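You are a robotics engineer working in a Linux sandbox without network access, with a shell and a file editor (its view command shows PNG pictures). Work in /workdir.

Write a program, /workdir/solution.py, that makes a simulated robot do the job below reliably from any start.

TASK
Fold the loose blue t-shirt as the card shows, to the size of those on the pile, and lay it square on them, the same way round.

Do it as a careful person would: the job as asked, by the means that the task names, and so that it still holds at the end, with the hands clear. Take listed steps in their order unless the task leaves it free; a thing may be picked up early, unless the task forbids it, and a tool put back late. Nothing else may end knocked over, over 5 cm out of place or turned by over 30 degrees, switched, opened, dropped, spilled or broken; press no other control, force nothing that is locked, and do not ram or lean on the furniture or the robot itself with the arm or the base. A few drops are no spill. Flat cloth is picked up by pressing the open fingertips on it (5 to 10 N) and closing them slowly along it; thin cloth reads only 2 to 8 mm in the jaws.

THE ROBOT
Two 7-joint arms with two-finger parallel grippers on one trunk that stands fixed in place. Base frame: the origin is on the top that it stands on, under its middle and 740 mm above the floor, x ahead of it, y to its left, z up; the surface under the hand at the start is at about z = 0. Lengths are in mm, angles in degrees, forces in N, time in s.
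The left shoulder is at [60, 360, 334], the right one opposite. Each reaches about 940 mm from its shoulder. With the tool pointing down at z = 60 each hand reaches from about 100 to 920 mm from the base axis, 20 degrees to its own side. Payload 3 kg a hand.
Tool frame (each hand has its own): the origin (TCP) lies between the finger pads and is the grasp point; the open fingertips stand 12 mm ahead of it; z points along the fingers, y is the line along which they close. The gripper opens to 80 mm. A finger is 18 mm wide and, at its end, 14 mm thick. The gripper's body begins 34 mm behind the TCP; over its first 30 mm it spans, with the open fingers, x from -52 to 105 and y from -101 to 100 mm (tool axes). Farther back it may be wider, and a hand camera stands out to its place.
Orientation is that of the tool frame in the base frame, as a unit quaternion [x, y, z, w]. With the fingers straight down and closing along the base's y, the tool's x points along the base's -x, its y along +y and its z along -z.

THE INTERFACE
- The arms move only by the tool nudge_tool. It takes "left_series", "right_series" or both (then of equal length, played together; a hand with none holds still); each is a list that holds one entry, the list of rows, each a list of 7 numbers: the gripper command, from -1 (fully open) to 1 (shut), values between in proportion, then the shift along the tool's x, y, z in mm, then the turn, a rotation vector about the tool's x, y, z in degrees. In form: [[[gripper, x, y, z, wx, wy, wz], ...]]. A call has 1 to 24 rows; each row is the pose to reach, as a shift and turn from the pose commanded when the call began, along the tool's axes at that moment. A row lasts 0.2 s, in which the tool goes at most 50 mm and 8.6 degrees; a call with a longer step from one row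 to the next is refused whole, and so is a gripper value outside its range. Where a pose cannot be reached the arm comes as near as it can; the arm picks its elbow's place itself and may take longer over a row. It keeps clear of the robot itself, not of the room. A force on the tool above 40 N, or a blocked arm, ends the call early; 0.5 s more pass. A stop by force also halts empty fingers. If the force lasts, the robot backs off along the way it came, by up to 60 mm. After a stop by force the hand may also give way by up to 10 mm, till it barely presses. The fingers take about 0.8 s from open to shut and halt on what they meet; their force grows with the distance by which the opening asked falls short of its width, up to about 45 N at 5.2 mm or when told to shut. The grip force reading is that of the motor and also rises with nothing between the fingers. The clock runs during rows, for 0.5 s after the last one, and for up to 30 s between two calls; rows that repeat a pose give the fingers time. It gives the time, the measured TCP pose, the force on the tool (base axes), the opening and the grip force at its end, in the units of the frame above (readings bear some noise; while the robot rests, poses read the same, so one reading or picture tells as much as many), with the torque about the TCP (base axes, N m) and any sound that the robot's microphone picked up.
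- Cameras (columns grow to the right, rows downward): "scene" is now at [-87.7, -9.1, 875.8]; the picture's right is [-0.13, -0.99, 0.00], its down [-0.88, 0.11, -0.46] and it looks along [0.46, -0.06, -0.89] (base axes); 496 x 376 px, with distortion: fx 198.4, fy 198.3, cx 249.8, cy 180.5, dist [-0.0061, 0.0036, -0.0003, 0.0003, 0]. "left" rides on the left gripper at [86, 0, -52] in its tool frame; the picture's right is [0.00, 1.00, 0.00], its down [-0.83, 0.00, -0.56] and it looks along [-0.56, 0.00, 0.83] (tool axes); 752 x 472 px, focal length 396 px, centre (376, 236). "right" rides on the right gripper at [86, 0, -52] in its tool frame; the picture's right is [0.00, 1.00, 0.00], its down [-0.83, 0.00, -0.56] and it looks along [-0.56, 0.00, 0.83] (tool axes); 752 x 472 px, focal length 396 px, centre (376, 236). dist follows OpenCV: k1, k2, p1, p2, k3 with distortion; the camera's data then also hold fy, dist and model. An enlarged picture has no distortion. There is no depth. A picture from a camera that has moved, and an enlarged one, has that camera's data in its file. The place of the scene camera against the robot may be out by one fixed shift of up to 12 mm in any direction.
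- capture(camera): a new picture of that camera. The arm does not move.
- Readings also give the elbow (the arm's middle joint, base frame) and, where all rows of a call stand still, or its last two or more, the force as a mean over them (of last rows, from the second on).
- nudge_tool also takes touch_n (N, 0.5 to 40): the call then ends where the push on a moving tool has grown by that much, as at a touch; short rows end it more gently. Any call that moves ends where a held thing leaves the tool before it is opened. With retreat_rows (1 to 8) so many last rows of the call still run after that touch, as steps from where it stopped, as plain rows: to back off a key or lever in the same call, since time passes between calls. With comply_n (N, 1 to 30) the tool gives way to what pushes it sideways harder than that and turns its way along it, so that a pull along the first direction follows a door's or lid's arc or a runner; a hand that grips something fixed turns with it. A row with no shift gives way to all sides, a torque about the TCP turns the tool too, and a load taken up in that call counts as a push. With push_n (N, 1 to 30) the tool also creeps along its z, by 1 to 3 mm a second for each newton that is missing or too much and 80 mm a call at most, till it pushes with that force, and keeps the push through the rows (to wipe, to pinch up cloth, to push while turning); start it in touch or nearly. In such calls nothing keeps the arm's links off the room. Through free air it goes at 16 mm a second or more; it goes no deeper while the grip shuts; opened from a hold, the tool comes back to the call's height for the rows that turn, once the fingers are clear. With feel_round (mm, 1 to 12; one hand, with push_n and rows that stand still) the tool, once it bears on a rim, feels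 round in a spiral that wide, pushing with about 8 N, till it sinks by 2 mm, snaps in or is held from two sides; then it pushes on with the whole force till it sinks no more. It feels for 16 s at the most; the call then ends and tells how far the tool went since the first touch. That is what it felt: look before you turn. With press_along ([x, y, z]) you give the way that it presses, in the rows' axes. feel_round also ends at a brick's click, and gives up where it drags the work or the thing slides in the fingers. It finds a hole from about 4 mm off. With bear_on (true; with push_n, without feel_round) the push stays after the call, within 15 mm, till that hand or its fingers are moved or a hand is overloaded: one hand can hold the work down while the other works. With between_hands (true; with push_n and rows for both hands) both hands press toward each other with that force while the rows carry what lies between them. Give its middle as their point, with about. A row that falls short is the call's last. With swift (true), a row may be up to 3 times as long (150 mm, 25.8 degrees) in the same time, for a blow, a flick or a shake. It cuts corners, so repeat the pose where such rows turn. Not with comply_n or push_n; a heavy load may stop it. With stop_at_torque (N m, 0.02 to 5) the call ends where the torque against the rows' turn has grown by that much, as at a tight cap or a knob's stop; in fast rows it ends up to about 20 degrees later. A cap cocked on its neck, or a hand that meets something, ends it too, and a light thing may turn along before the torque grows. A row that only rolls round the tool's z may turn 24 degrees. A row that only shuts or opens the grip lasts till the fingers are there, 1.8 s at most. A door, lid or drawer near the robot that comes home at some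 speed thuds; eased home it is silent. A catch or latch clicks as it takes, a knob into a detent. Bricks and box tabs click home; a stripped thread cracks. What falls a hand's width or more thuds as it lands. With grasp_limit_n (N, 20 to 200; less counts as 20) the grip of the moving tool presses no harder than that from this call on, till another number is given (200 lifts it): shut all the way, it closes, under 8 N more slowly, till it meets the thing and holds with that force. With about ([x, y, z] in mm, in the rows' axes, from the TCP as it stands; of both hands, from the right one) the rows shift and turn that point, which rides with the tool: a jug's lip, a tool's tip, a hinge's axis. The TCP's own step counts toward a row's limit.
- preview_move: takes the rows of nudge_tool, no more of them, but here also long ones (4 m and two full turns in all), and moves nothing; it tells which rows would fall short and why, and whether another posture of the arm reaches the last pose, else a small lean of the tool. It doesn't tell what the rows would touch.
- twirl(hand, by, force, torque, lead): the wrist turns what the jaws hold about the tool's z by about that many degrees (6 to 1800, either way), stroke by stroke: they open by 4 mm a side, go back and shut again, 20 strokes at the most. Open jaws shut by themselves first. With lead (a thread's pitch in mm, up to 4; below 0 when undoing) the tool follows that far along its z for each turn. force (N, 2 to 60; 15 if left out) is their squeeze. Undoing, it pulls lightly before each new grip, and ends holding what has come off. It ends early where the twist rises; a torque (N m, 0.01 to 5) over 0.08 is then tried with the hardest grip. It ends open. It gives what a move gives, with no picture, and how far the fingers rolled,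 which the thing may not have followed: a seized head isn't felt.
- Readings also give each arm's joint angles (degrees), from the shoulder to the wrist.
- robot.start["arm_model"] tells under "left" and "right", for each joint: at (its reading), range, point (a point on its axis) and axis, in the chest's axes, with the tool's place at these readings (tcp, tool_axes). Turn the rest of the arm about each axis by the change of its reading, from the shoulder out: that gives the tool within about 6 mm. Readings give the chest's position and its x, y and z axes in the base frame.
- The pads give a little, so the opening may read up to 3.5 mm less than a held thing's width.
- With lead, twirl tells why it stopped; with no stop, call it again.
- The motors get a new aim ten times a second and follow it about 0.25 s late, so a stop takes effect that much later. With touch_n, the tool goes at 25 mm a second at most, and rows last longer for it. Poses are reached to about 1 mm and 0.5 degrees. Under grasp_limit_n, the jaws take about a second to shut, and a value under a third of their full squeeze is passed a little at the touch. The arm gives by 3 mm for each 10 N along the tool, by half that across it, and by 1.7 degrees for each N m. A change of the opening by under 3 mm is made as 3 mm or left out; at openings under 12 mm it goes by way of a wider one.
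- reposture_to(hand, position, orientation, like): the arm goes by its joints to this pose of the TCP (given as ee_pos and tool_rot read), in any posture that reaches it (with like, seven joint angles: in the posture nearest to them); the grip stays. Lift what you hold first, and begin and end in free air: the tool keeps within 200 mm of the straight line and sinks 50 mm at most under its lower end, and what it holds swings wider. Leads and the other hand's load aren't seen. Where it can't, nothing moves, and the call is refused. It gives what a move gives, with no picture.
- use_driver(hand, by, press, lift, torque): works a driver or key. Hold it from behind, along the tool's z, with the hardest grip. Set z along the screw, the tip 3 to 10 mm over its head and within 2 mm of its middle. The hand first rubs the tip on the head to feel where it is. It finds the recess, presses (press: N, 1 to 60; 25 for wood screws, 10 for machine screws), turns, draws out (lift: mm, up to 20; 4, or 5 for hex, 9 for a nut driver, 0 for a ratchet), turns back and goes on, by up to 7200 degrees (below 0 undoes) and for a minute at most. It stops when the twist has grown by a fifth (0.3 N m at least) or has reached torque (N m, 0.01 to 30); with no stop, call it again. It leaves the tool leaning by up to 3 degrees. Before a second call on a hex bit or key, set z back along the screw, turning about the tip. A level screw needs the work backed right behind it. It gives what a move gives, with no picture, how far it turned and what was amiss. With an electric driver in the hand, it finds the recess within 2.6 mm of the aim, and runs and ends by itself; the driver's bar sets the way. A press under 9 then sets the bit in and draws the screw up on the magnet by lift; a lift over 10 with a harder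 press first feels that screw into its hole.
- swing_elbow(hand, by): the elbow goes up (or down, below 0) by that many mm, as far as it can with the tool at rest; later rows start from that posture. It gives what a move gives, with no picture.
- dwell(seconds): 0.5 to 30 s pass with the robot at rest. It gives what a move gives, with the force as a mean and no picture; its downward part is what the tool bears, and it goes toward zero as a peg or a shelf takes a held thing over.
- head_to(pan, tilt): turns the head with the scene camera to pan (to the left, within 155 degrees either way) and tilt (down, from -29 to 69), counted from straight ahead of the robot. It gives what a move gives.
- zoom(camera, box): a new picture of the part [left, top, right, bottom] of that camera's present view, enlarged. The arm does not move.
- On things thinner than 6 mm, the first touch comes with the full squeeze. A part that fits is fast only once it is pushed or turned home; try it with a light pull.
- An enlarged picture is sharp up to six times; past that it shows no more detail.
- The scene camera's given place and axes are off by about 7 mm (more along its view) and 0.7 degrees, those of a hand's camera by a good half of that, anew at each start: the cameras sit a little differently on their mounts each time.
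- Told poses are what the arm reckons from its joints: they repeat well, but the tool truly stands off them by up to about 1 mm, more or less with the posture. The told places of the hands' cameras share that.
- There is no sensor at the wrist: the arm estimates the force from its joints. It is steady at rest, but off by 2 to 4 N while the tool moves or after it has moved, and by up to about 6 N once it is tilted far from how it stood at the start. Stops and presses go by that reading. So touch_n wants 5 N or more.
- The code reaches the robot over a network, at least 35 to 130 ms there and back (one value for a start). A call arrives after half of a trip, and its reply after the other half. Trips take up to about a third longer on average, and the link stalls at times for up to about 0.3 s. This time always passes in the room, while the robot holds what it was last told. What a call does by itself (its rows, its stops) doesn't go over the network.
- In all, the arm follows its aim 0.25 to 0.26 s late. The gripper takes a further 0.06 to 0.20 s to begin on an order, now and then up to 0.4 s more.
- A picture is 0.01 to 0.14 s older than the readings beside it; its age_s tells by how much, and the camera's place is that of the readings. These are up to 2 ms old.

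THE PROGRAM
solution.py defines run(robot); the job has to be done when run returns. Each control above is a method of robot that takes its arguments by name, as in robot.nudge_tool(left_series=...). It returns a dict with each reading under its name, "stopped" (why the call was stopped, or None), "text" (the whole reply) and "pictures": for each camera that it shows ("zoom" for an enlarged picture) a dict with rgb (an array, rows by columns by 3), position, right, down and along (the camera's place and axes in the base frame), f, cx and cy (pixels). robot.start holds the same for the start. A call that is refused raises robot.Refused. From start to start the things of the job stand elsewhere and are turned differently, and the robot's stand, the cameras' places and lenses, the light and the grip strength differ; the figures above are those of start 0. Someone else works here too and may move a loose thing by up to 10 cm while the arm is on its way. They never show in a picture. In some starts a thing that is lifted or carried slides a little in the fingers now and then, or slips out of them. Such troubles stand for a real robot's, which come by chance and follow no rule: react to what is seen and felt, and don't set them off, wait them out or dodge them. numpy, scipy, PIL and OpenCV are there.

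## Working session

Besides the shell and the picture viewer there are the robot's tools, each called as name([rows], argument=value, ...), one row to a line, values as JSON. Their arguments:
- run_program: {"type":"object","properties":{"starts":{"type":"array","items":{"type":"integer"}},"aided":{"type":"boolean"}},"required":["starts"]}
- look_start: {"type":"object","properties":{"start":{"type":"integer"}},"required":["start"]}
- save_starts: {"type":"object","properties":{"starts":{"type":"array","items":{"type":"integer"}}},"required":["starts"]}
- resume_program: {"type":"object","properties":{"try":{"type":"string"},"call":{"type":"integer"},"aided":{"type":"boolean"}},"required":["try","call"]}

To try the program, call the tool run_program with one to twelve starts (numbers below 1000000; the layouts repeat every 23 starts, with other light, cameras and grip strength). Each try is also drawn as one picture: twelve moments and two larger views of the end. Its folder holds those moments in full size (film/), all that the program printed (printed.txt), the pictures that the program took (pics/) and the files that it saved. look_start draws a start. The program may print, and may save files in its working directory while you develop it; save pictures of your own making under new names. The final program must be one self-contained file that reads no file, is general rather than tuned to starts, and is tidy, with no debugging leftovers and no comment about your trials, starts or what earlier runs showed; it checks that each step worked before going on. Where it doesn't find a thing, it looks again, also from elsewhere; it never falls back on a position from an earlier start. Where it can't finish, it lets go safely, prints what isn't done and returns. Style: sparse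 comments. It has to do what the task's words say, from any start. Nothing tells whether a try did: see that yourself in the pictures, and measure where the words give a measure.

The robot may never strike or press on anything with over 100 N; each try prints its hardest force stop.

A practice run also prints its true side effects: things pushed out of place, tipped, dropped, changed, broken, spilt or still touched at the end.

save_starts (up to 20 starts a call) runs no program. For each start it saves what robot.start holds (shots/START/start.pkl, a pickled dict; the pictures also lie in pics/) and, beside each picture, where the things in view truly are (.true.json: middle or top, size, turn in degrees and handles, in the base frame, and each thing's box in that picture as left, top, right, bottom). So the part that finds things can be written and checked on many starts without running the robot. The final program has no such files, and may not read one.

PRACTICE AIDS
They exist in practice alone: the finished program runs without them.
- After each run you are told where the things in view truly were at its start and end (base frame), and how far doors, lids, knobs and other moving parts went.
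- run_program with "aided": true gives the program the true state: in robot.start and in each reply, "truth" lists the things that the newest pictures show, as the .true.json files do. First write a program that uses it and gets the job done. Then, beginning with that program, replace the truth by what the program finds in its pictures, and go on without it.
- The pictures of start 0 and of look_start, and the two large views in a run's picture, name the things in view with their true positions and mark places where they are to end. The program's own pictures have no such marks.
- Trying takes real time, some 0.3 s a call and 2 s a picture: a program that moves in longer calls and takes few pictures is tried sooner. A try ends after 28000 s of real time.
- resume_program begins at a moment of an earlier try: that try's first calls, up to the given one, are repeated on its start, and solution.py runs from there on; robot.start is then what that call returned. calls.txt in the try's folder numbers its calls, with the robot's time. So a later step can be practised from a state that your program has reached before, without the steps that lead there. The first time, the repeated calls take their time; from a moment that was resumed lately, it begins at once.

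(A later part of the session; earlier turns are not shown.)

```bash
cd /workdir; cat dev/fit.py dev/room.py dev/tow.py dev/dbg.py
```

```text
# Half the outline of the flat shirt: (across, down from the collar tips), from the neck to the hem.
HALF = np.array([(0, 21), (32, 16), (58, 0), (85, 17), (162, 48), (239, 88), (266, 112),
                 (207, 203), (175, 198), (173, 472), (0, 472)], float)


def resample(line, step):
    s = np.r_[0, np.cumsum(np.linalg.norm(np.diff(line, axis=0), axis=1))]
    t = np.arange(step / 2, s[-1], step)
    return np.stack([np.interp(t, s, line[:, k]) for k in (0, 1)], 1)


def outline(half):
    """Points round a symmetric outline and their outward normals."""
    p = resample(half, 6.0)
    d = np.gradient(p, axis=0)
    n = np.stack([d[:, 1], -d[:, 0]], 1) / np.linalg.norm(d, axis=1, keepdims=True)
    return np.vstack([p, p * [-1, 1]]), np.vstack([n, n * [-1, 1]])


class Frame:
    """Where a garment lies: the middle of its collar end and the heading from there to the hem."""

    def __init__(self, origin, down):
        self.origin, self.heading = np.array(origin, float), float(down)
        self.down = along(down)
        self.side = perp(self.down)
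        self.axes = np.array([self.side, self.down])

    def table(self, p):
        return self.origin + np.asarray(p, float) @ self.axes

    def own(self, p):
        return (np.asarray(p, float)[..., :2] - self.origin) @ self.axes.T


class Shape:
    """A silhouette in the top view."""

    def __init__(self, mask):
        self.mask = mask
        self.points = points(mask)
        self.area = mask.sum() * CELL ** 2
        self.depth = ndi.gaussian_filter(ndi.distance_transform_edt(mask) - ndi.distance_transform_edt(~mask), 1) * CELL

    def inside(self, p):
        """How far within the edge points lie; below zero outside."""
        return ndi.map_coordinates(self.depth, np.moveaxis(map_px(np.atleast_2d(p))[..., ::-1], -1, 0), order=1, mode="nearest")

    def agreement(self, frame, model, slack=7.0):
        p, n = frame.table(model[0]), model[1] @ frame.axes
        facing = (self.inside(p - 4 * n) - self.inside(p + 4 * n)) / 8
        return np.exp(-(self.inside(p) / slack) ** 2 / 2) * np.clip((facing - 0.5) / 0.35, 0, 1)

    def refine(self, frame, model, slacks=(14, 9, 6)):
        x = np.r_[frame.origin, frame.heading]
        for slack in slacks:
            w = np.sqrt(self.agreement(Frame(x[:2], x[2]), model, slack))
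            x = least_squares(lambda v: np.r_[w * self.inside(Frame(v[:2], v[2]).table(model[0])), 0.05 * (v - x)],
                              x, x_scale=[1, 1, 0.3], max_nfev=8).x
        return Frame(x[:2], x[2])

    def fits(self, model, headings=range(0, 360, 5), count=6):
        """The best places for a model outline, of which only a part may show."""
        shrink, reach = 3, 64
        field = cv2.resize(self.mask.astype(np.float32), None, fx=1 / shrink, fy=1 / shrink, interpolation=cv2.INTER_AREA)
        middle = model[0].mean(0)
        found = []
        for down in headings:
            axes = Frame((0, 0), down).axes
            kernel = np.zeros((2 * reach + 1,) * 2, np.float32)
            for gap in (-12, -6, 6, 12):
                q = np.round(reach - (model[0] - middle + gap * model[1]) @ axes / (CELL * shrink)).astype(int)
                np.add.at(kernel, (q[:, 0], q[:, 1]), -np.sign(gap))
            score = cv2.filter2D(field, -1, kernel, borderType=cv2.BORDER_CONSTANT)
            r, c = np.unravel_index(score.argmax(), score.shape)
            found.append((score.max(), Frame(map_xy(r * shrink + 1, c * shrink + 1) - middle @ axes, down)))
        peaks = [f for i, f in enumerate(found) if f[0] >= max(found[i - 1][0], found[(i + 1) % len(found)][0])]
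        frames = [self.refine(f, model) for _, f in sorted(peaks, key=lambda f: -f[0])[:count]]
        return sorted(frames, key=lambda f: -self.agreement(f, model).sum())

    def shift(self, cloth, table, p, reach=60, size=75):
        """How far the silhouette has to be moved to agree with a closer look round p."""
        c, r = np.round(map_px(p)).astype(int)
        pad = reach + size
        seen = np.pad(cloth.astype(np.float32) - table, pad)[r + reach:r + pad + size + 1, c + reach:c + pad + size + 1]
        known = np.pad(np.tanh(self.depth / 4).astype(np.float32), pad, constant_values=-1)[r:r + 2 * pad + 1, c:c + 2 * pad + 1]
        moves = (np.moveaxis(np.indices((2 * reach + 1,) * 2), 0, -1) - reach) * CELL
        score = cv2.matchTemplate(known, seen, cv2.TM_CCORR) - 4 * np.linalg.norm(moves, axis=-1)
        return moves[np.unravel_index(score.argmax(), score.shape)]

    def edge(self, p, out, within=35.0):
        """Where a line through p leaves the silhouette, or None."""
        line = p + np.arange(-within, within)[:, None] * unit(out)
        d = self.inside(line)
        leaves = np.nonzero((d[:-1] > 0) & (d[1:] <= 0))[0]
        return line[leaves[np.argmin(np.abs(leaves - within))]] + unit(out) / 2 if len(leaves) else None

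    def tip(self, p, out, within=45.0):
        """The farthest point in a direction, near p, or None."""
        near = self.points[np.linalg.norm(self.points - p, axis=1) < within]
        if not len(near):
            return None
        k = near @ unit(out)
        return near[k > k.max() - 2.5].mean(0) + unit(out) * 2

    def corners(self):
        """The outer corners: each one's place, the way out of it and how sharp it is."""
        found = []
        for p in cv2.approxPolyDP(cv2.convexHull(self.points.astype(np.float32)), 10, True)[:, 0].astype(float):
            near = self.points[np.linalg.norm(self.points - p, axis=1) < 45]
            found.append((p, unit(p - near.mean(0)), 1 - len(near) * CELL ** 2 / (np.pi * 45 ** 2 / 2)))
        return found


SHIRT = outline(HALF)
AREA = 2 * cv2.contourArea(HALF.astype(np.float32))
TOP = tuple(a[(SHIRT[0][:, 1] < 70)] for a in SHIRT)
BODY = tuple(a[(SHIRT[0][:, 1] > 260)] for a in SHIRT)
AHEAD = range(-30, 31, 5)


# Balls (x, y, z, radius in tool axes) that cover a hand, its camera and its wrist.
BALLS = np.array([(0, 72, -62, 32), (0, -72, -62, 32), (0, 26, -70, 38), (0, -26, -70, 38), (80, 0, -60, 28),
                  (-30, 0, -56, 24), (0, 0, -135, 50), (0, 0, -205, 58), (0, 0, -275, 58)], float)
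RADII = np.r_[BALLS[:, 3], 64]


def skeleton(h, p, q):
    """The balls' middles for one or many turns of the hand; the last is the middle of the wrist."""
    m = q.as_matrix().reshape(-1, 3, 3)
    balls = np.asarray(p, float) + BALLS[:, :3] @ m.transpose(0, 2, 1)
    z = m[:, :, 2]
    joint = p - 210 * z
    back = at(FOOT[h], 650) - joint
    back -= z * (back * z).sum(1, keepdims=True)
    wrist = joint + 88 * back / np.linalg.norm(back, axis=1, keepdims=True)
    return np.concatenate([balls, wrist[:, None]], 1)


def apart(aims):
    a, b = (skeleton(h, aims[h][:3], ori(*aims[h][3:5]))[0] for h in HANDS)
    return float((np.linalg.norm(a[:, None] - b, axis=2) - RADII[:, None] - RADII).min())


class Room:
    """The wall behind the table, and the near left corner of the tent card in front of it."""

    def __init__(self, wall, card):
        self.wall, self.card = wall, card
        self.right = max(-240.0, card.origin[1] + 130, card.table([0, 200])[1] + 130)
        self.middle = max(0.0, self.right + 165)
        self.free = (MAP[..., 0] < wall + 10) & (MAP[..., 0] > 20) & (MAP[..., 1] > -380) & (self.card_gap(MAP, 0) > 0)

    def card_gap(self, p, z):
        side, depth = np.moveaxis(self.card.own(p), -1, 0)
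        front = 0.33 * z - 0.94 * depth
        return np.maximum(np.hypot(np.maximum(side, 0), np.maximum(front, 0)) + np.minimum(np.maximum(side, front), 0), z - 270)

    def margin(self, h, p, q):
        """The least of a hand's clearance and of what is left of the arm's reach."""
        s = skeleton(h, p, q)
        x, y, z = np.moveaxis(s, -1, 0)
        gaps = [self.wall + 15 * (z - RADII > 110) - x,
                self.card_gap(s, z),
                np.hypot(x - np.clip(x, 0, np.where(z - RADII < 130, 40, 0)), y) - 38, z + 12]
        gaps += [np.maximum(np.hypot(x - fx, y - fy) - np.where(z - RADII < 60, 105, 85), z - 420) for fx, fy in FOOT.values()]
        reach = np.linalg.norm(s[:, -1] - at(FOOT[h], 334), axis=1)
        return np.minimum.reduce([(np.minimum.reduce(gaps) - RADII).min(1), 0.4 * (reach - 235), 700 - reach])

    def turn(self, h, spots, yaws, lean=None):
        """The plainest turn (yaw, lean) that suits all spots, and its margin; yaws maps each to a cost."""
        out = heading(np.asarray(spots[0])[:2] - FOOT[h])
        leans = range(-36, 37, 6) if lean is None else [lean]
        yaw, tilt, cost = np.array([(yaw, tilt, cost) for yaw, cost in yaws.items() for tilt in leans], float).T
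        wound = SIDE[h] * (yaw - out)
        margin = np.min([self.margin(h, p, ori(yaw, tilt)) for p in spots] + [2 * (105 - wound), 2 * (wound + 170)], 0)
        best = np.argmin(cost + abs(tilt) + 0.08 * abs(wound) + 4 * np.maximum(16 - margin, 0) + 30 * np.maximum(-margin, 0))
        return (yaw[best], tilt[best]), float(margin[best])


# A shirt towed by a corner of its fold follows like a trailer whose axle lies HITCH behind the fingers.
HITCH = 190.0
GRIP = np.array([91.0, -104.0])
RIM = np.array([(a, b) for a in (-1, -0.5, 0, 0.5, 1) for b in (-1, -0.5, 0, 0.5, 1) if max(abs(a), abs(b)) == 1]) * (104, 118)
CORNERS = RIM[np.abs(RIM).min(1) > 100]


def box_gap(frame, half, p):
    """Distance of points from a rectangle round the frame's origin; below zero inside."""
    d = np.abs(frame.own(p)) - half
    return np.linalg.norm(np.maximum(d, 0), axis=-1) + np.minimum(d.max(-1), 0)


def misplaced(frame, goal):
    return float(np.abs(goal.own(frame.table(CORNERS)) - CORNERS).max())


def trail(frame, side, bends, length):
    """The ways of the fingers and of the shirt's rim, its headings and its last place."""
    grip = frame.table(GRIP * [side, 1])
    pull = heading(grip - frame.origin) + np.r_[0, np.cumsum(np.degrees(bends * length / len(bends) / HITCH))]
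    steps = along((pull[1:] + pull[:-1]) / 2).T * length / len(bends)
    ahead = along(pull).T
    hand = grip + np.vstack([(0, 0), np.cumsum(steps, 0)]) + HITCH * (ahead - ahead[0])
    middle, turn = hand - np.linalg.norm(GRIP) * ahead, frame.heading + pull - pull[0]
    rim = middle[:, None] + RIM[:, :1] * along(turn + 90).T[:, None] + RIM[:, 1:] * along(turn).T[:, None]
    return hand, rim, pull, Frame(middle[-1], turn[-1])


def tow_plan(start, goal, sides, room):
    """The cost of towing by these corners in turn, and the way and headings of the first pull."""
    far = dist(start.origin, goal.origin)
    counts = [max(2, int(far / 40))] + [max(2, int(far / 150))] * (len(sides) - 1)

    def legs(x):
        frame = start
        for side, part in zip(sides, np.split(x, np.cumsum(np.add(counts, 1))[:-1])):
            hand, rim, pull, frame = trail(frame, side, part[1:], 100 * part[0])
            yield hand, rim, pull, frame, part

    def cost(x):
        terms = []
        for i, (hand, rim, pull, frame, part) in enumerate(legs(x)):
            gaps = np.r_[np.linalg.norm(rim[1:] - FOOT["right"], axis=2).min(1) - 85, room.card_gap(rim[1:], 0).min(1),
                         np.linalg.norm(hand - FOOT["right"], axis=1) - (145 if i else 190), room.card_gap(hand, 0) - 110,
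                         -12 - box_gap(goal, SIZE / 2, hand[:1]) if i else 0]
            terms += [0.2 * np.minimum(gaps, 0), 1.5 * part[1:], 1.5 * np.diff(part[1:]), [(1.5 if i else 0.4) * part[0]]]
        return np.concatenate(terms + [0.5 * (frame.table(CORNERS) - goal.table(CORNERS)).ravel()])

    guess = np.concatenate([np.r_[max(far, 10) / 100 * (0.15 if i else 1), np.zeros(n)] for i, n in enumerate(counts)])
    low, high = (np.concatenate([np.r_[a, np.full(n, b)] for n in counts]) for a, b in ((0, -1.1), (15, 1.1)))
    best = least_squares(cost, guess, bounds=(low, high), max_nfev=40, ftol=1e-4)
    tow_plan.legs = list(legs(best.x))  # DEV
    hand, _, pull, frame, _ = next(legs(best.x))
    return best.cost, hand, pull, frame
import time, builtins, pickle
T0 = time.time()
def log(*a):
    with open("log.txt", "a") as f: builtins.print(*[np.round(x, 1).tolist() if isinstance(x, np.ndarray) else (round(float(x), 2) if isinstance(x, (float, np.floating)) else x) for x in a], file=f)
def trace(s, part, options):
    r = s.now
    with open("trace.txt", "a") as f:
        f.write(f"{r['t']} w{time.time()-T0:.0f} n{len(next(iter(part.values())))} {options} " + " | ".join(f"{h[0]} {r[h+'_ee_pos']} e{np.round(s.measured(h)-s.aim[h][:6],0).tolist()} q{[round(v) for v in r[h+'_joint angles']]} w{r[h+'_grip_width']} g{r[h+'_gripper_force']} F{r[h+'_wrist_force']}" for h in part) + "\n")
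    if r["stopped"] and "as much as was asked" not in r["stopped"]: log(r["t"], "STOP", r["stopped"][:120])
    for h in part:
        if dist(s.measured(h), s.aim[h][:6]) > 8 and not options: log(r["t"], "SHORT", h, s.measured(h), "aim", s.aim[h][:6], r[h + "_joint angles"], " / ".join(l for l in r["text"].split("\n") if ": " not in l[:22])[:300])
def shirt_truth(r):
    for t in (r.get("truth") or []):
        if t["name"] == "blue t-shirt": return t
_n = [0]
def save(top, tag, marks=(), t=None, lines=(), crop=(50, 560)):
    im = top[:, :, ::-1].copy()
    for l in lines: cv2.polylines(im, [np.round(map_px(l) * 16).astype(np.int32)], True, (0, 255, 255), 1, cv2.LINE_AA, 4)
    for p in marks: cv2.circle(im, tuple(int(round(v)) for v in map_px(p)), 3, (0, 0, 255), -1)
    if t:
        log("   truth", [[int(v) for v in p] for p in t["own_corners"] + [t["neck"]]], "open", t["lies_open"], "top", t["top_z"])
        for p, s in zip(t["own_corners"] + [t["neck"]], ["H1", "H2", "S1", "S2", "N"]):
            q = tuple(int(round(v)) for v in map_px(p)); cv2.circle(im, q, 2, (0, 255, 0), -1); cv2.putText(im, s, q, 0, 0.4, (0, 255, 0), 1)
    _n[0] += 1
    cv2.imwrite(f"v{_n[0]:02d}_{tag}.png", im[:400 if crop[1] < 600 else None, crop[0]:crop[1]])
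def which(robot):
    xs = [549.7,572.2,484.4,509.5,484.8,549.0,551.6,556.5,534.3,576.9,522.3,636.5,558.0,601.2,601.6,549.6,524.6,514.8,551.5,569.3,607.2,554.9,516.5]
    return int(np.argmin(np.abs(np.array(xs) - robot.start["left_ee_pos"][0])))

def keep(j, tag):
    _n[0] += 1
    pickle.dump(dict(pic=list(j.reply["pictures"].values())[0], truth=j.reply.get("truth"), wall=j.room.wall, card=(j.room.card.origin, j.room.card.heading)), open(f"k{_n[0]:02d}_{tag}.pkl", "wb"))
def sketch(j, tag, frame=None, top=None, marks=(), lines=(), crop=(50, 560)):
    full = np.vstack([HALF, HALF[::-1] * [-1, 1]]); _n[0] -= 1
    save(j.top, tag, marks, shirt_truth(j.reply), list(lines) + ([frame.table(full)] if frame else []) + ([top.table(full[full[:, 1] < 60])] if top else []), crop)
```

```bash
cd /workdir; cat dev/job.py dev/spread.py dev/fold.py
```

```text
class Spot:
    """A place on the cloth's edge and the way out of the cloth there; a corner also has the way to its tip."""

    def __init__(self, p, out, tip=None, inset=12.0, opening=36.0, thick=2.4, aside=22.0):
        self.p, self.out, self.inset, self.opening, self.thick = np.array(p, float), unit(out), inset, opening, thick
        self.tip = None if tip is None else unit(tip)
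        self.aside = np.zeros(2) if tip is None else aside * (self.tip - self.out * (self.tip @ self.out))
        self.moved = np.zeros(2)

    def middle(self):
        return self.p - self.inset * self.out - self.aside


def near_yaw(yaw, play=(10, 20, 30)):
    """Yaws round a wanted one, each with its cost."""
    return {yaw + d: 1.2 * abs(d) for d in (0, *play, *np.negative(play))}


def either_way(h, p, out, play=(15, 30, 45)):
    """The yaws with which a hand at p closes about along out."""
    mid = heading(p - FOOT[h]) - 30 * SIDE[h]
    return {mid + wrap(yaw - mid): cost for s in (90, -90) for yaw, cost in near_yaw(heading(out) + s, play).items()}


def pair(x, y, z, span, down=0.0):
    half = perp(along(down)) * span / 2
    return {"left": at((x, y) + half, z), "right": at((x, y) - half, z)}


class Hands(Arms):
    """Looking at the shirt, pinching it and carrying it."""

    room = top = shape = None

    def station(self, places):
        """Brings empty hands up, to their own side and on to (place, turn), in a natural posture."""
        ways = {}
        for h, (goal, turn) in places.items():
            p = self.pos(h)
            ways[h] = [(at(p, max(p[2], 110)),), (goal, turn, OPEN)]
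            if p[2] < 370:
                aside = [np.clip(p[0], 300, self.room.wall - 180), SIDE[h] * max(SIDE[h] * p[1], 130), 380]
                ways[h].insert(1, (aside, (self.turn(h) + turn) / 2, OPEN))
        self.move(ways, rest=1)
        for h, (goal, turn) in places.items():
            if abs(self.now[h + "_joint angles"][2] - self.posture(h, goal, turn)[2]) > 12 or dist(self.aim[h][:5], np.r_[goal, turn]) > 5:
                self.reposture(h, goal, turn)

    def picture(self, h):
        self.reply = self.robot.capture(camera=h)  # DEV
        return self.reply["pictures"][h]  # DEV
        return self.robot.capture(camera=h)["pictures"][h]

    def see(self, pic, z=3.0):
        """Finds the loose shirt in a picture; False if it is not there or runs out of it."""
        self.top = top_view(pic, z)
        mask = ndi.binary_fill_holes(largest(blue(self.top) & self.room.free))
        self.shape = Shape(mask)
        shown = top_view(pic, z, np.ones(np.shape(pic["rgb"])[:2], np.uint8)) > 0
        return self.shape.area > 12000 and shown[ndi.binary_dilation(mask, iterations=3)].all()

    def look(self, tag="", near=False):
        far = self.room.wall - 290
        for x, y in [(far, 70), (340, 70), (340, -90), (far, 240)][near:]:
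            self.station({"left": ([x, y, 620], (0, -27)), "right": ([360, -420, 430], (0, 0))})
            whole = self.see(self.picture("left"))
            keep(self, tag)  # DEV
            if whole:
                return
        if self.shape.area < 12000:
            raise Trouble("the shirt is not to be seen")

    def approach(self, h, spot, yaws, lean):
        turn, margin = self.room.turn(h, [at(spot.middle(), 14), at(spot.middle(), 100)], yaws, lean)
        log("  take", h, spot.middle(), np.array(turn), margin)  # DEV
        if margin < -8:
            raise Trouble("the cloth is out of reach")
        return turn

    def take(self, spots, yaws, lean=None, via=None):
        """Pinches the cloth's edge at one spot for each hand, after a close look at it."""
        turns = {h: self.approach(h, s, yaws[h], lean) for h, s in spots.items()}
        ways = {h: [(at(s.middle(), 240) if via is None else via, turns[h], jaws(s.opening)), (at(s.middle(), 100),)] for h, s in spots.items()}
        if len(spots) == 2 and (spots["left"].p - spots["right"].p)[1] < 100:
            first = max(HANDS, key=lambda h: spots[h].p[0])
            if first == "right":
                self.go({"left": ([330, 260, 420], (0, 0))})
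            self.go({first: ways.pop(first)})
        self.go(ways, rest=1)
        for h, s in spots.items():
            self.aim_at(h, s)
            turns[h] = self.approach(h, s, {turns[h][0]: 0}, lean)
        low = {h: 12 * np.cos(np.radians(t[1])) + 9 * abs(np.sin(np.radians(t[1]))) + spots[h].thick - 1.6 for h, t in turns.items()}
        self.go({h: (at(s.middle(), low[h] + 22), turns[h]) for h, s in spots.items()})
        down = {h: [(at(s.middle(), low[h] + z),) for z in (10, 5, 0)] for h, s in spots.items()}
        if not self.move(down, touch_n=16):
            for h in spots:
                if self.now[h + "_wrist_force"][2] < 10:
                    self.move({h: down[h][-1]}, step=5, touch_n=12)
        self.go({h: (None, None, SHUT) for h in spots}, rest=1)
        log("  pinch", self.now["t"], {h: (self.now[h + "_ee_pos"], self.width(h), self.now[h + "_wrist_force"][2]) for h in spots})  # DEV
        self.holding(spots)

    def aim_at(self, h, s):
        top = top_view(self.picture(h), s.thick)
        close = Shape(blue(top))
        shift = self.shape.shift(close.mask, warmth(top) > 0.1, s.p)
        p = close.edge(s.p + shift, s.out) if s.tip is None else close.tip(s.p + shift, s.tip, 30)
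        log("  fine", h, shift, None if p is None else p - s.p)  # DEV
        if p is None or dist(p, s.p) > 45:
            raise Trouble("the cloth is not where it was")
        s.p, s.moved = p, p - s.p

    def lift(self, hands, z):
        ways = {h: [(self.pos(h) + [0, 0, 8],), (at(self.pos(h), z),)] for h in hands}
        if not self.move(ways):
            self.go(ways, step=15)
        self.holding(hands)

    def holding(self, hands):
        if not all(map(self.holds, hands)):
            raise Trouble("the cloth is not in the fingers")

    def carry(self, path, yaws, lean=None, **options):
        """Moves the hands through places {hand: place}, each with the yaw given for it and the lean that it needs."""
        ways = {h: [] for h in path[0]}
        for places, yaw in zip(path, yaws if isinstance(yaws, list) else [yaws] * len(path)):
            for h in ways:
                turn, margin = self.room.turn(h, [places[h]], {yaw[h]: 0}, lean)
                if margin < 5: log("  tight", h, places[h], np.array(turn), margin)  # DEV
                ways[h].append((places[h], turn))
        self.go(ways, **options)
        self.holding(ways)

    def let_go(self, hands=HANDS, comb=(0, 0)):
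        self.go({h: [(None, None, jaws(26)), (self.pos(h) + at(comb, 2),), (self.pos(h) + at(comb, 45),)] for h in hands})

    def set_down(self):
        """After a mishap: lays down what a hand still holds and opens both."""
        held = [h for h in HANDS if self.holds(h)]
        high = [h for h in held if self.pos(h)[2] > 120]
        if len(held) == 1 and high:
            h, other = HANDS[::SIDE[held[0]]]
            self.station({other: ([360, -420 * SIDE[h], 430], (0, 0))})
            self.move({h: [([380, -20 * SIDE[h], self.pos(h)[2]], (0, 0)), ([400, 60 + 160 * SIDE[h], 40],)]})
        elif high:
            x = np.mean([self.pos(h)[0] for h in held])
            self.move({h: (at(self.pos(h) + [np.clip(x, 330, 520) - x, 0, 0], 60),) for h in held})
        self.move({h: [(None, None, jaws(40)), (self.pos(h) + [0, 0, 50],)] for h in HANDS})


class Spreading(Hands):
    """Step 1 of the card: the shirt ends flat and face down, with its hem by the wall."""

    def spread(self):
        sides, done = itertools.cycle((90, 180, 135, 225, 45, 180, 270)), []
        for turn in range(SPREAD_TRIES):
            self.look(f"s{turn}", near=self.shape is None)
            face_up, (body, hem), sleeves = self.face_up(), self.hem(), self.sleeve_tips()
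            log(self.now["t"], "STATE", turn, "area", self.shape.area / AREA, "up", face_up, "hem", body and body.heading, "sleeves", sleeves is not None)  # DEV
            sketch(self, f"s{turn}", body, None, list(hem or ()) + list(sleeves or ()))  # DEV
            hem_far = body and abs(wrap(body.heading)) < 90
            if hem_far and not face_up and self.lies_flat(body):
                return
            try:
                if body and not (face_up and hem_far) and done[-3:] != ["hem"] * 3:
                    done.append("hem")
                    self.hang_by_hem(hem, body.down, hem_far)
                elif body and face_up and hem_far:
                    done.append("swap")
                    self.open_out(*self.corner(270))
                elif sleeves and done[-1:] != ["sleeves"]:
                    done.append("sleeves")
                    self.hang_by_sleeves(sleeves)
                else:
                    done.append("corner")
                    self.open_out(*self.corner(next(sides)))
            except (Trouble, self.robot.Refused) as trouble:
                log(self.now["t"], "TROUBLE", str(trouble)[:200])  # DEV
                self.set_down()
        raise Trouble("the shirt does not come to lie flat")

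    def face_up(self):
        inner = self.shape.depth > 12
        return bool((inner & (warmth(self.top) > -0.15)).sum() * CELL ** 2 > 700)

    def hem(self):
        """The place of the lower body, if it lies open, and the hem's corners on its sides +1 and -1."""
        found = [(0.0, None, None)]
        for body in self.shape.fits(BODY, AHEAD, 2) + self.shape.fits(BODY, np.add(AHEAD, 180), 2):
            corners = [self.shape.tip(body.table(HALF[-2] * [s, 1]), np.array([s, 0.8]) @ body.axes, 70) for s in (1, -1)]
            off = np.abs(self.shape.inside(body.table(BODY[0])))
            wings = self.shape.inside(body.table([(s * 185, u) for s in (1, -1) for u in range(90, 200, 10)])).reshape(2, -1).max(1)
            log("  hem", body.heading, np.percentile(off, [50, 80, 100]), wings)  # DEV
            if all(c is not None for c in corners) and np.percentile(off, 80) < 20 and off.max() < 60 and wings.min() > -12:
                found.append((self.shape.agreement(body, BODY, 12).mean() + 0.01 * np.minimum(wings, 10).sum(), body, corners))
        return max(found, key=lambda f: f[0])[1:]

    def sleeve_tips(self):
        """Both sleeve tips, if collar and shoulders lie open between them."""
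        middle = np.abs(TOP[0][:, 0]) < 140
        found = [(0.7, None)]
        for frame in self.shape.fits(SHIRT) + self.shape.fits(TOP):
            frame = self.shape.refine(frame, TOP)
            tips = [self.shape.tip(frame.table(HALF[6] * [s, 1]), s * frame.side, 75) for s in (1, -1)]
            if all(t is not None for t in tips) and dist(*tips) > 400 and self.shape.area > 0.45 * AREA:
                found.append((self.shape.agreement(frame, TOP)[middle].mean(), tips))
        log("  sleeves", [round(float(f[0]), 2) for f in found[1:]])  # DEV
        return max(found, key=lambda f: f[0])[1]

    def lies_flat(self, body):
        top = self.shape.refine(self.shape.fits(SHIRT, AHEAD)[0], TOP)
        shoulders = np.abs(self.shape.inside(top.table(TOP[0][np.abs(TOP[0][:, 0]) < 110]))).max()
        hem = np.abs(self.shape.inside(body.table([(v, HALF[-1, 1]) for v in range(-110, 111, 20)]))).max()
        across, short = body.own(top.origin)
        log("  flat", shoulders, hem, across, short, wrap(top.heading - body.heading))  # DEV
        return (abs(wrap(body.heading)) < 12 and abs(wrap(top.heading - body.heading)) < 7 and self.shape.area > 0.85 * AREA
                and max(shoulders, hem) < 14 and abs(across) < 35 and -35 < short < 20)

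    def corner(self, toward):
        """A sharp corner that the left hand reaches, on one side of the cloth if there is one."""
        def worth(corner):
            p, out, sharp = corner
            margin = self.room.turn("left", [at(p - 16 * out, 14)], either_way("left", p, out))[1]
            return 0.5 * sharp + unit(p - self.shape.points.mean(0)) @ along(toward) - 3 * (margin < 0)
        return max(self.shape.corners(), key=worth)[:2]

    def open_out(self, p, out):
        """Hangs the shirt by one corner, then by that and the one that hung lowest."""
        log("OPEN_OUT", p, out)  # DEV
        self.take({"left": Spot(p, out, out, inset=16, opening=44, thick=3.5)}, {"left": either_way("left", p, out)})
        foot, head = np.array([270, max(self.room.right, -110)]), np.array([self.room.wall - 190, 0.0])
        head[1] = foot[1] + np.sqrt(570 ** 2 - (head - foot)[0] ** 2)
        way = unit(head - foot)
        yaw = {"left": heading(way) - 90}
        self.go({"left": (at(self.pos("left") + [40 * (p[0] < 200), 0, 0], 150),)})
        self.carry([{"left": at(foot, 620)}], yaw, smooth=True)
        self.carry([{"left": at(foot + s * way, z)} for s, z in ((0, 545), (60, 515), (490, 100), (570, 30))], yaw)
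        self.station({"right": (at(foot + [70, 0], 430), (0, -20))})
        self.see(self.picture("right"))
        keep(self, "rope")  # DEV
        p = max((c[0] for c in self.shape.corners()), key=lambda c: dist(c, head))
        out = unit(p - head)
        sketch(self, "rope", marks=[p])  # DEV
        self.take({"right": Spot(p, out, out, thick=3)}, {"right": near_yaw(heading(out) + 90)})
        self.hang_wide(self.room.wall - 88)

    def hang_by_sleeves(self, tips):
        log("SLEEVES", np.array(tips))  # DEV
        self.take_pair([Spot(p, p - q, p - q, inset=14, opening=40, thick=3) for p, q in (tips, tips[::-1])], (15, 30, 45))
        self.hang_wide(self.room.wall - 58)

    def hang_wide(self, end):
        """Lifts two far corners and lays out what hangs between them."""
        yaws = dict(left=0, right=0)
        span = min(self.raise_pair(100) - 4, 500)
        y = max(self.room.right + span / 2, 0)
        self.carry([pair(340, y, 430, span), pair(end - 395, y, 420, span)], yaws, smooth=True)
        self.lay(end - 395, end, y, 355, span, yaws)

    def hang_by_hem(self, corners, down, far):
        """Turns the shirt over by its hem, twice if that lies at the far side, and lays it out."""
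        log("HEM", np.array(corners))  # DEV
        wall, y = self.room.wall, self.room.middle
        start = min(wall - 545, 180)
        corners = sorted(corners, key=lambda p: -p[1])
        outs = dict(zip(HANDS, np.outer((1, -1), unit(corners[0] - corners[1]))))
        if far:
            spots = {h: Spot(p, outs[h], outs[h] + down) for h, p in zip(HANDS, corners)}
        else:
            spots = {h: Spot(p, outs[h] + down, outs[h] + down, inset=15, opening=40) for h, p in zip(HANDS, corners)}
        pick, hang, end = (0, 0, 0) if far else (-135, -90, -40)
        self.take(spots, {h: near_yaw(heading(outs["left"]) - 90 + SIDE[h] * pick, (10, 20)) for h in HANDS})
        span, yaws = self.raise_pair(70) + (6 if far else 3), dict(left=hang, right=-hang)
        if far:
            self.carry([pair(x, y, z, span) for x, z in ((wall - 150, 250), (wall - 140, 490), (wall - 90, 490))], yaws, smooth=True)
            self.carry([pair(x, y, z, span) for x, z in ((wall - 90, 455), (wall - 310, 280), (start + 50, 300))], yaws, smooth=True)
        else:
            self.carry([pair(start + 100, y, 250, span)], yaws, smooth=True)
        self.carry([pair(start, y, 490, span)], yaws, smooth=True)
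        self.lay(start, start + 472, y, 450, span, [dict(left=a, right=-a) for a in (hang, hang, end, end)])

    def take_pair(self, spots, play):
        spots = dict(zip(HANDS, sorted(spots, key=lambda s: -s.p[1])))
        self.take(spots, dict.fromkeys(HANDS, near_yaw(heading(spots["left"].p - spots["right"].p) - 90, play)))

    def raise_pair(self, z):
        self.lift(HANDS, z)
        return dist(*map(self.pos, HANDS))

    def lay(self, x0, x1, y, drop, span, yaws):
        """Lays out the hanging shirt: its lower edge meets the table at x0 and the hands end at x1."""
        log("  span", span)  # DEV
        steps = (x0, drop + 10), (x0 + 50, drop - 22), (x1 - 110, 130), (x1, 24)
        self.carry([pair(x, y, z, span) for x, z in steps], yaws, smooth=True)
        self.let_go()


# Where the fold lines of the sides run at the sleeves and at the hem, from the middle of the shirt.
SLEEVE_LINE, HEM_LINE = 100.0, 112.0


class Folding(Spreading):
    """Steps 2 to 4 of the card."""

    def fold(self):
        body, corners = self.hem()
        top = self.shape.refine(self.shape.fits(SHIRT, AHEAD)[0], TOP)
        frame = Frame(top.origin, heading(body.table(HALF[-1]) - top.origin))
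        for side, corner in zip((1, -1), corners):
            self.fold_side(frame, side, corner)
            self.look("side")
            sketch(self, "side", frame)  # DEV
            log("  edges", *[np.array(self.edges(frame, u)) for u in (60, 140, 236, 330, 420)])  # DEV
        ends = [self.shape.edge(frame.table([v, u]), frame.down * s) for v, u, s in ((0, 21, -1), (0, 472, 1))]
        length = dist(*ends) + 21
        log("  strip", length)  # DEV
        self.fold_over(frame, length)
        self.look("pack")
        sketch(self, "pack")  # DEV
        own = frame.own(self.shape.points); lo, hi = np.percentile(own, [0.3, 99.7], axis=0); log("PACK", lo, hi, hi - lo)  # DEV

    def edges(self, frame, u):
        own = frame.own(self.shape.points)
        row = own[np.abs(own[:, 1] - u) < 12, 0]
        return (row.max(), row.min()) if len(row) else (0.0, 0.0)

    def fold_side(self, frame, side, corner):
        """Folds one side in: the arm on that side takes the hem's corner, the other the sleeve."""
        own, other = HANDS[::side]
        out, to_tip = side * frame.side, np.array([side * 0.95, -0.1]) @ frame.axes
        sleeve = self.shape.tip(frame.table([side * 230, 100]), to_tip, 75)
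        spots = {own: Spot(corner, out, out + frame.down, inset=10), other: Spot(sleeve, out, to_tip, inset=14, thick=3)}
        goals = {}
        for h, line in ((own, HEM_LINE), (other, SLEEVE_LINE)):
            v, u = frame.own(spots[h].middle())
            goals[h] = frame.table([2 * line * side - v, u])
        yaws = dict.fromkeys(HANDS, {frame.heading: 0})
        self.go({own: (at(corner - 60 * frame.down, 400), (frame.heading, 0))})
        self.take({other: spots[other]}, yaws, via=[sleeve[0] + 20, 0, 130])
        self.take({own: spots[own]}, yaws)
        ways = {h: self.arch(self.pos(h)[:2], goals[h] + spots[h].moved, 22 if side > 0 else 28) for h in HANDS}
        self.carry([{h: ways[h][i] for h in HANDS} for i in range(4)], dict.fromkeys(HANDS, frame.heading), step=30)
        self.let_go()

    @staticmethod
    def arch(start, goal, end):
        """A pointed arch, on which the flap stays slack and does not pull at its fold."""
        top = 16 + 0.4 * dist(start, goal)
        return [at(start + (goal - start) * t, z) for t, z in ((0.25, 8 + top / 2), (0.5, top), (0.75, (top + end) / 2), (1, end))]

    def fold_over(self, frame, length):
        """Brings collar and hem together with the collar on top."""
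        spots = {}
        for h, side in zip(HANDS, (1, -1)):
            to_tip = np.array([side, -0.6]) @ frame.axes
            p = self.shape.tip(frame.table([side * 92, 22]), to_tip, 32)
            spots[h] = Spot(p, np.array([side, -1]) @ frame.axes, to_tip, inset=17, opening=40, thick=5, aside=0)
        self.take(spots, {"left": {frame.heading - 135: 0}, "right": {frame.heading + 135: 0}}, 30)
        left, right = (self.pos(h)[:2] for h in HANDS)
        log("  span", dist(left, right), apart({h: self.aim[h] for h in HANDS}))  # DEV
        steps = (0.25, 101), (0.5, 170), (0.75, 110), (1, 32)
        path = [pair(*((left + right) / 2 + t * (length - 50) * frame.down), z, dist(left, right) + 2, heading(left - right) - 90) for t, z in steps]
        self.carry(path, [{"left": frame.heading - 135 + 95 * t, "right": frame.heading + 135 - 95 * t} for t, _ in steps], 28, step=45)
        self.let_go(comb=frame.down * 15)
```

```bash
cd /workdir; cat dev/mock.py
```

```text
"""usage: mock.py startK world... ; world = png (crop 50:560 top view) | pkl | m:png (mirrored) | flat | strip | half | pack"""
import sys, os, pickle, shutil, runpy, numpy as np, cv2
from scipy.spatial.transform import Rotation as Rot
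os.chdir('/workdir'); G = runpy.run_path('solution.py'); MAP, top_view, map_px, Frame, HALF = (G[k] for k in ('MAP', 'top_view', 'map_px', 'Frame', 'HALF'))
K = int(sys.argv[1]); S = pickle.load(open(f'runs/041_start{K}/survey.pkl', 'rb')); START = pickle.load(open(f'shots/{K}/start.pkl', 'rb'))
wall = G['find_wall'](S['over'][0])
def poly(im, P, c=(25, 62, 120)): cv2.fillPoly(im, [np.round(map_px(np.array(P, float)) * 8).astype(np.int32)], c, cv2.LINE_AA, 3); return im
def empty():
    im = np.zeros((470, 820, 3), np.uint8); im[:] = (150, 120, 80); im[MAP[..., 0] > wall] = 150; return im
def world(n):
    f = Frame((wall - 535, 5), 1.5); full = np.vstack([HALF, HALF[::-1] * [-1, 1]])
    if n == 'flat': return poly(empty(), f.table(full))
    if n in ('half', 'halfr'): return poly(empty(), f.table(np.c_[np.clip(full[:, 0], *((-999, 104) if n == 'half' else (-104, 999))), full[:, 1]]))
    if n == 'strip': return poly(empty(), f.table(np.c_[np.clip(full[:, 0], -104, 104), full[:, 1]]))
    if n == 'pack': return poly(empty(), f.table([(104, 236), (104, 472), (-104, 472), (-104, 236)]))
    if n.endswith('pkl'): return top_view(pickle.load(open(n, 'rb'))['pic'])
    im = empty(); a = cv2.imread(n.split(':')[-1])[:, :, ::-1]; im[:a.shape[0], 50:50 + a.shape[1]] = a
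    return np.roll(im[:, ::-1], -119 - 105, 1).copy() if n.startswith('m:') else im
W = [top_view(S['over'][0])] + [world(n) for n in sys.argv[2:]]
class Robot:
    class Refused(Exception): pass
    def __init__(s):
        s.start = START; s.r = {k: v for k, v in START.items() if k != 'pictures'}; s.i = 0; s.n = 0; s.r['stopped'] = None; s.g = dict(left=-1, right=-1)
    def nudge_tool(s, touch_n=None, **k):
        rel = False; s.r['stopped'] = None
        for h in s.g:
            if h + '_series' not in k: continue
            rows = np.array(k[h + '_series'][0]); assert len(rows) <= 24; d = np.diff(np.vstack([np.zeros(7), rows]), axis=0)
            assert np.linalg.norm(d[:, 1:4], axis=1).max() <= 50, 'step'
            R = Rot.from_rotvec(np.vstack([np.zeros(3), rows[:, 4:]]), degrees=True); assert np.degrees((R[:-1].inv() * R[1:]).magnitude()).max() <= 8.6, 'turn'
            assert np.abs(rows[:, 0]).max() <= 1
            q = Rot.from_quat(s.r[h + '_tool_rot']); p = s.r[h + '_ee_pos'] + q.apply(rows[-1, 1:4])
            if touch_n and p[1] < -400 and p[2] < 74 and rows[-1, 0] > 0.5: p[2] = 74; s.r['stopped'] = 'touch: as much as was asked'
            Rr = (q * R).as_matrix(); yw = np.degrees(np.unwrap(np.r_[np.arctan2(-q.as_matrix()[1, 0], -q.as_matrix()[0, 0]), np.arctan2(-Rr[:, 1, 0], -Rr[:, 0, 0])]))
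            j = list(s.r[h + '_joint angles']); j[6] += G['SIDE'][h] * (yw[-1] - yw[0]); s.r[h + '_joint angles'] = j
            s.r[h + '_ee_pos'] = p.round(1).tolist(); s.r[h + '_tool_rot'] = (q * R[-1]).as_quat().tolist()
            rel |= s.g[h] == 1 and rows[-1, 0] < 1; s.g[h] = rows[-1, 0]; s.r[h + '_grip_width'] = max(3, (1 - s.g[h]) * 40)
        s.i += rel; s.r['t'] = round(s.r['t'] + .2 * len(rows) + .6, 1); return dict(s.r)
    def reposture_to(s, hand, position, orientation, like=None):
        s.r[hand + '_joint angles'] = like; s.r[hand + '_ee_pos'] = position; s.r[hand + '_tool_rot'] = orientation; return dict(s.r)
    def dwell(s, seconds): return dict(s.r)
    def capture(s, camera):
        s.n += 1; q = Rot.from_quat(s.r[camera + '_tool_rot'])
        if s.n == 2: return dict(pictures={camera: S['card'][0]})
        pic = dict(position=s.r[camera + '_ee_pos'] + q.apply([86, 0, -52]), right=q.apply([0, 1, 0]), down=q.apply([-.829, 0, -.559]), along=q.apply([-.559, 0, .829]), f=396, cx=376, cy=236)
        w = W[min(s.i, len(W) - 1)]; z = 3
        if s.g['left'] == 1 and s.g['right'] < 1 and s.r['left_ee_pos'][1] > 280:
            p = np.array(s.r['left_ee_pos'][:2]); f = Frame(p, G['heading']([270, -110] - p)); w = poly(empty(), f.table([(0, 0), (90, 400), (0, 540), (-90, 400)]))
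        if pic['position'][1] < -430 and s.g[camera] < 1: w = top_view(S['pile0'][0], 54); z = 54
        v, u = np.indices((472, 752)); d = pic['along'] + ((u - 375.5) / 396)[..., None] * pic['right'] + ((v - 235.5) / 396)[..., None] * pic['down']
        P = pic['position'] + d * ((z - pic['position'][2]) / np.minimum(d[..., 2], -1e-3))[..., None]
        pic['rgb'] = cv2.remap(w, map_px(P[..., :2]).astype(np.float32), None, cv2.INTER_LINEAR); return dict(pictures={camera: pic})
shutil.rmtree('tmp/mock', ignore_errors=True); os.makedirs('tmp/mock'); os.chdir('tmp/mock')
G['run'](Robot())
```

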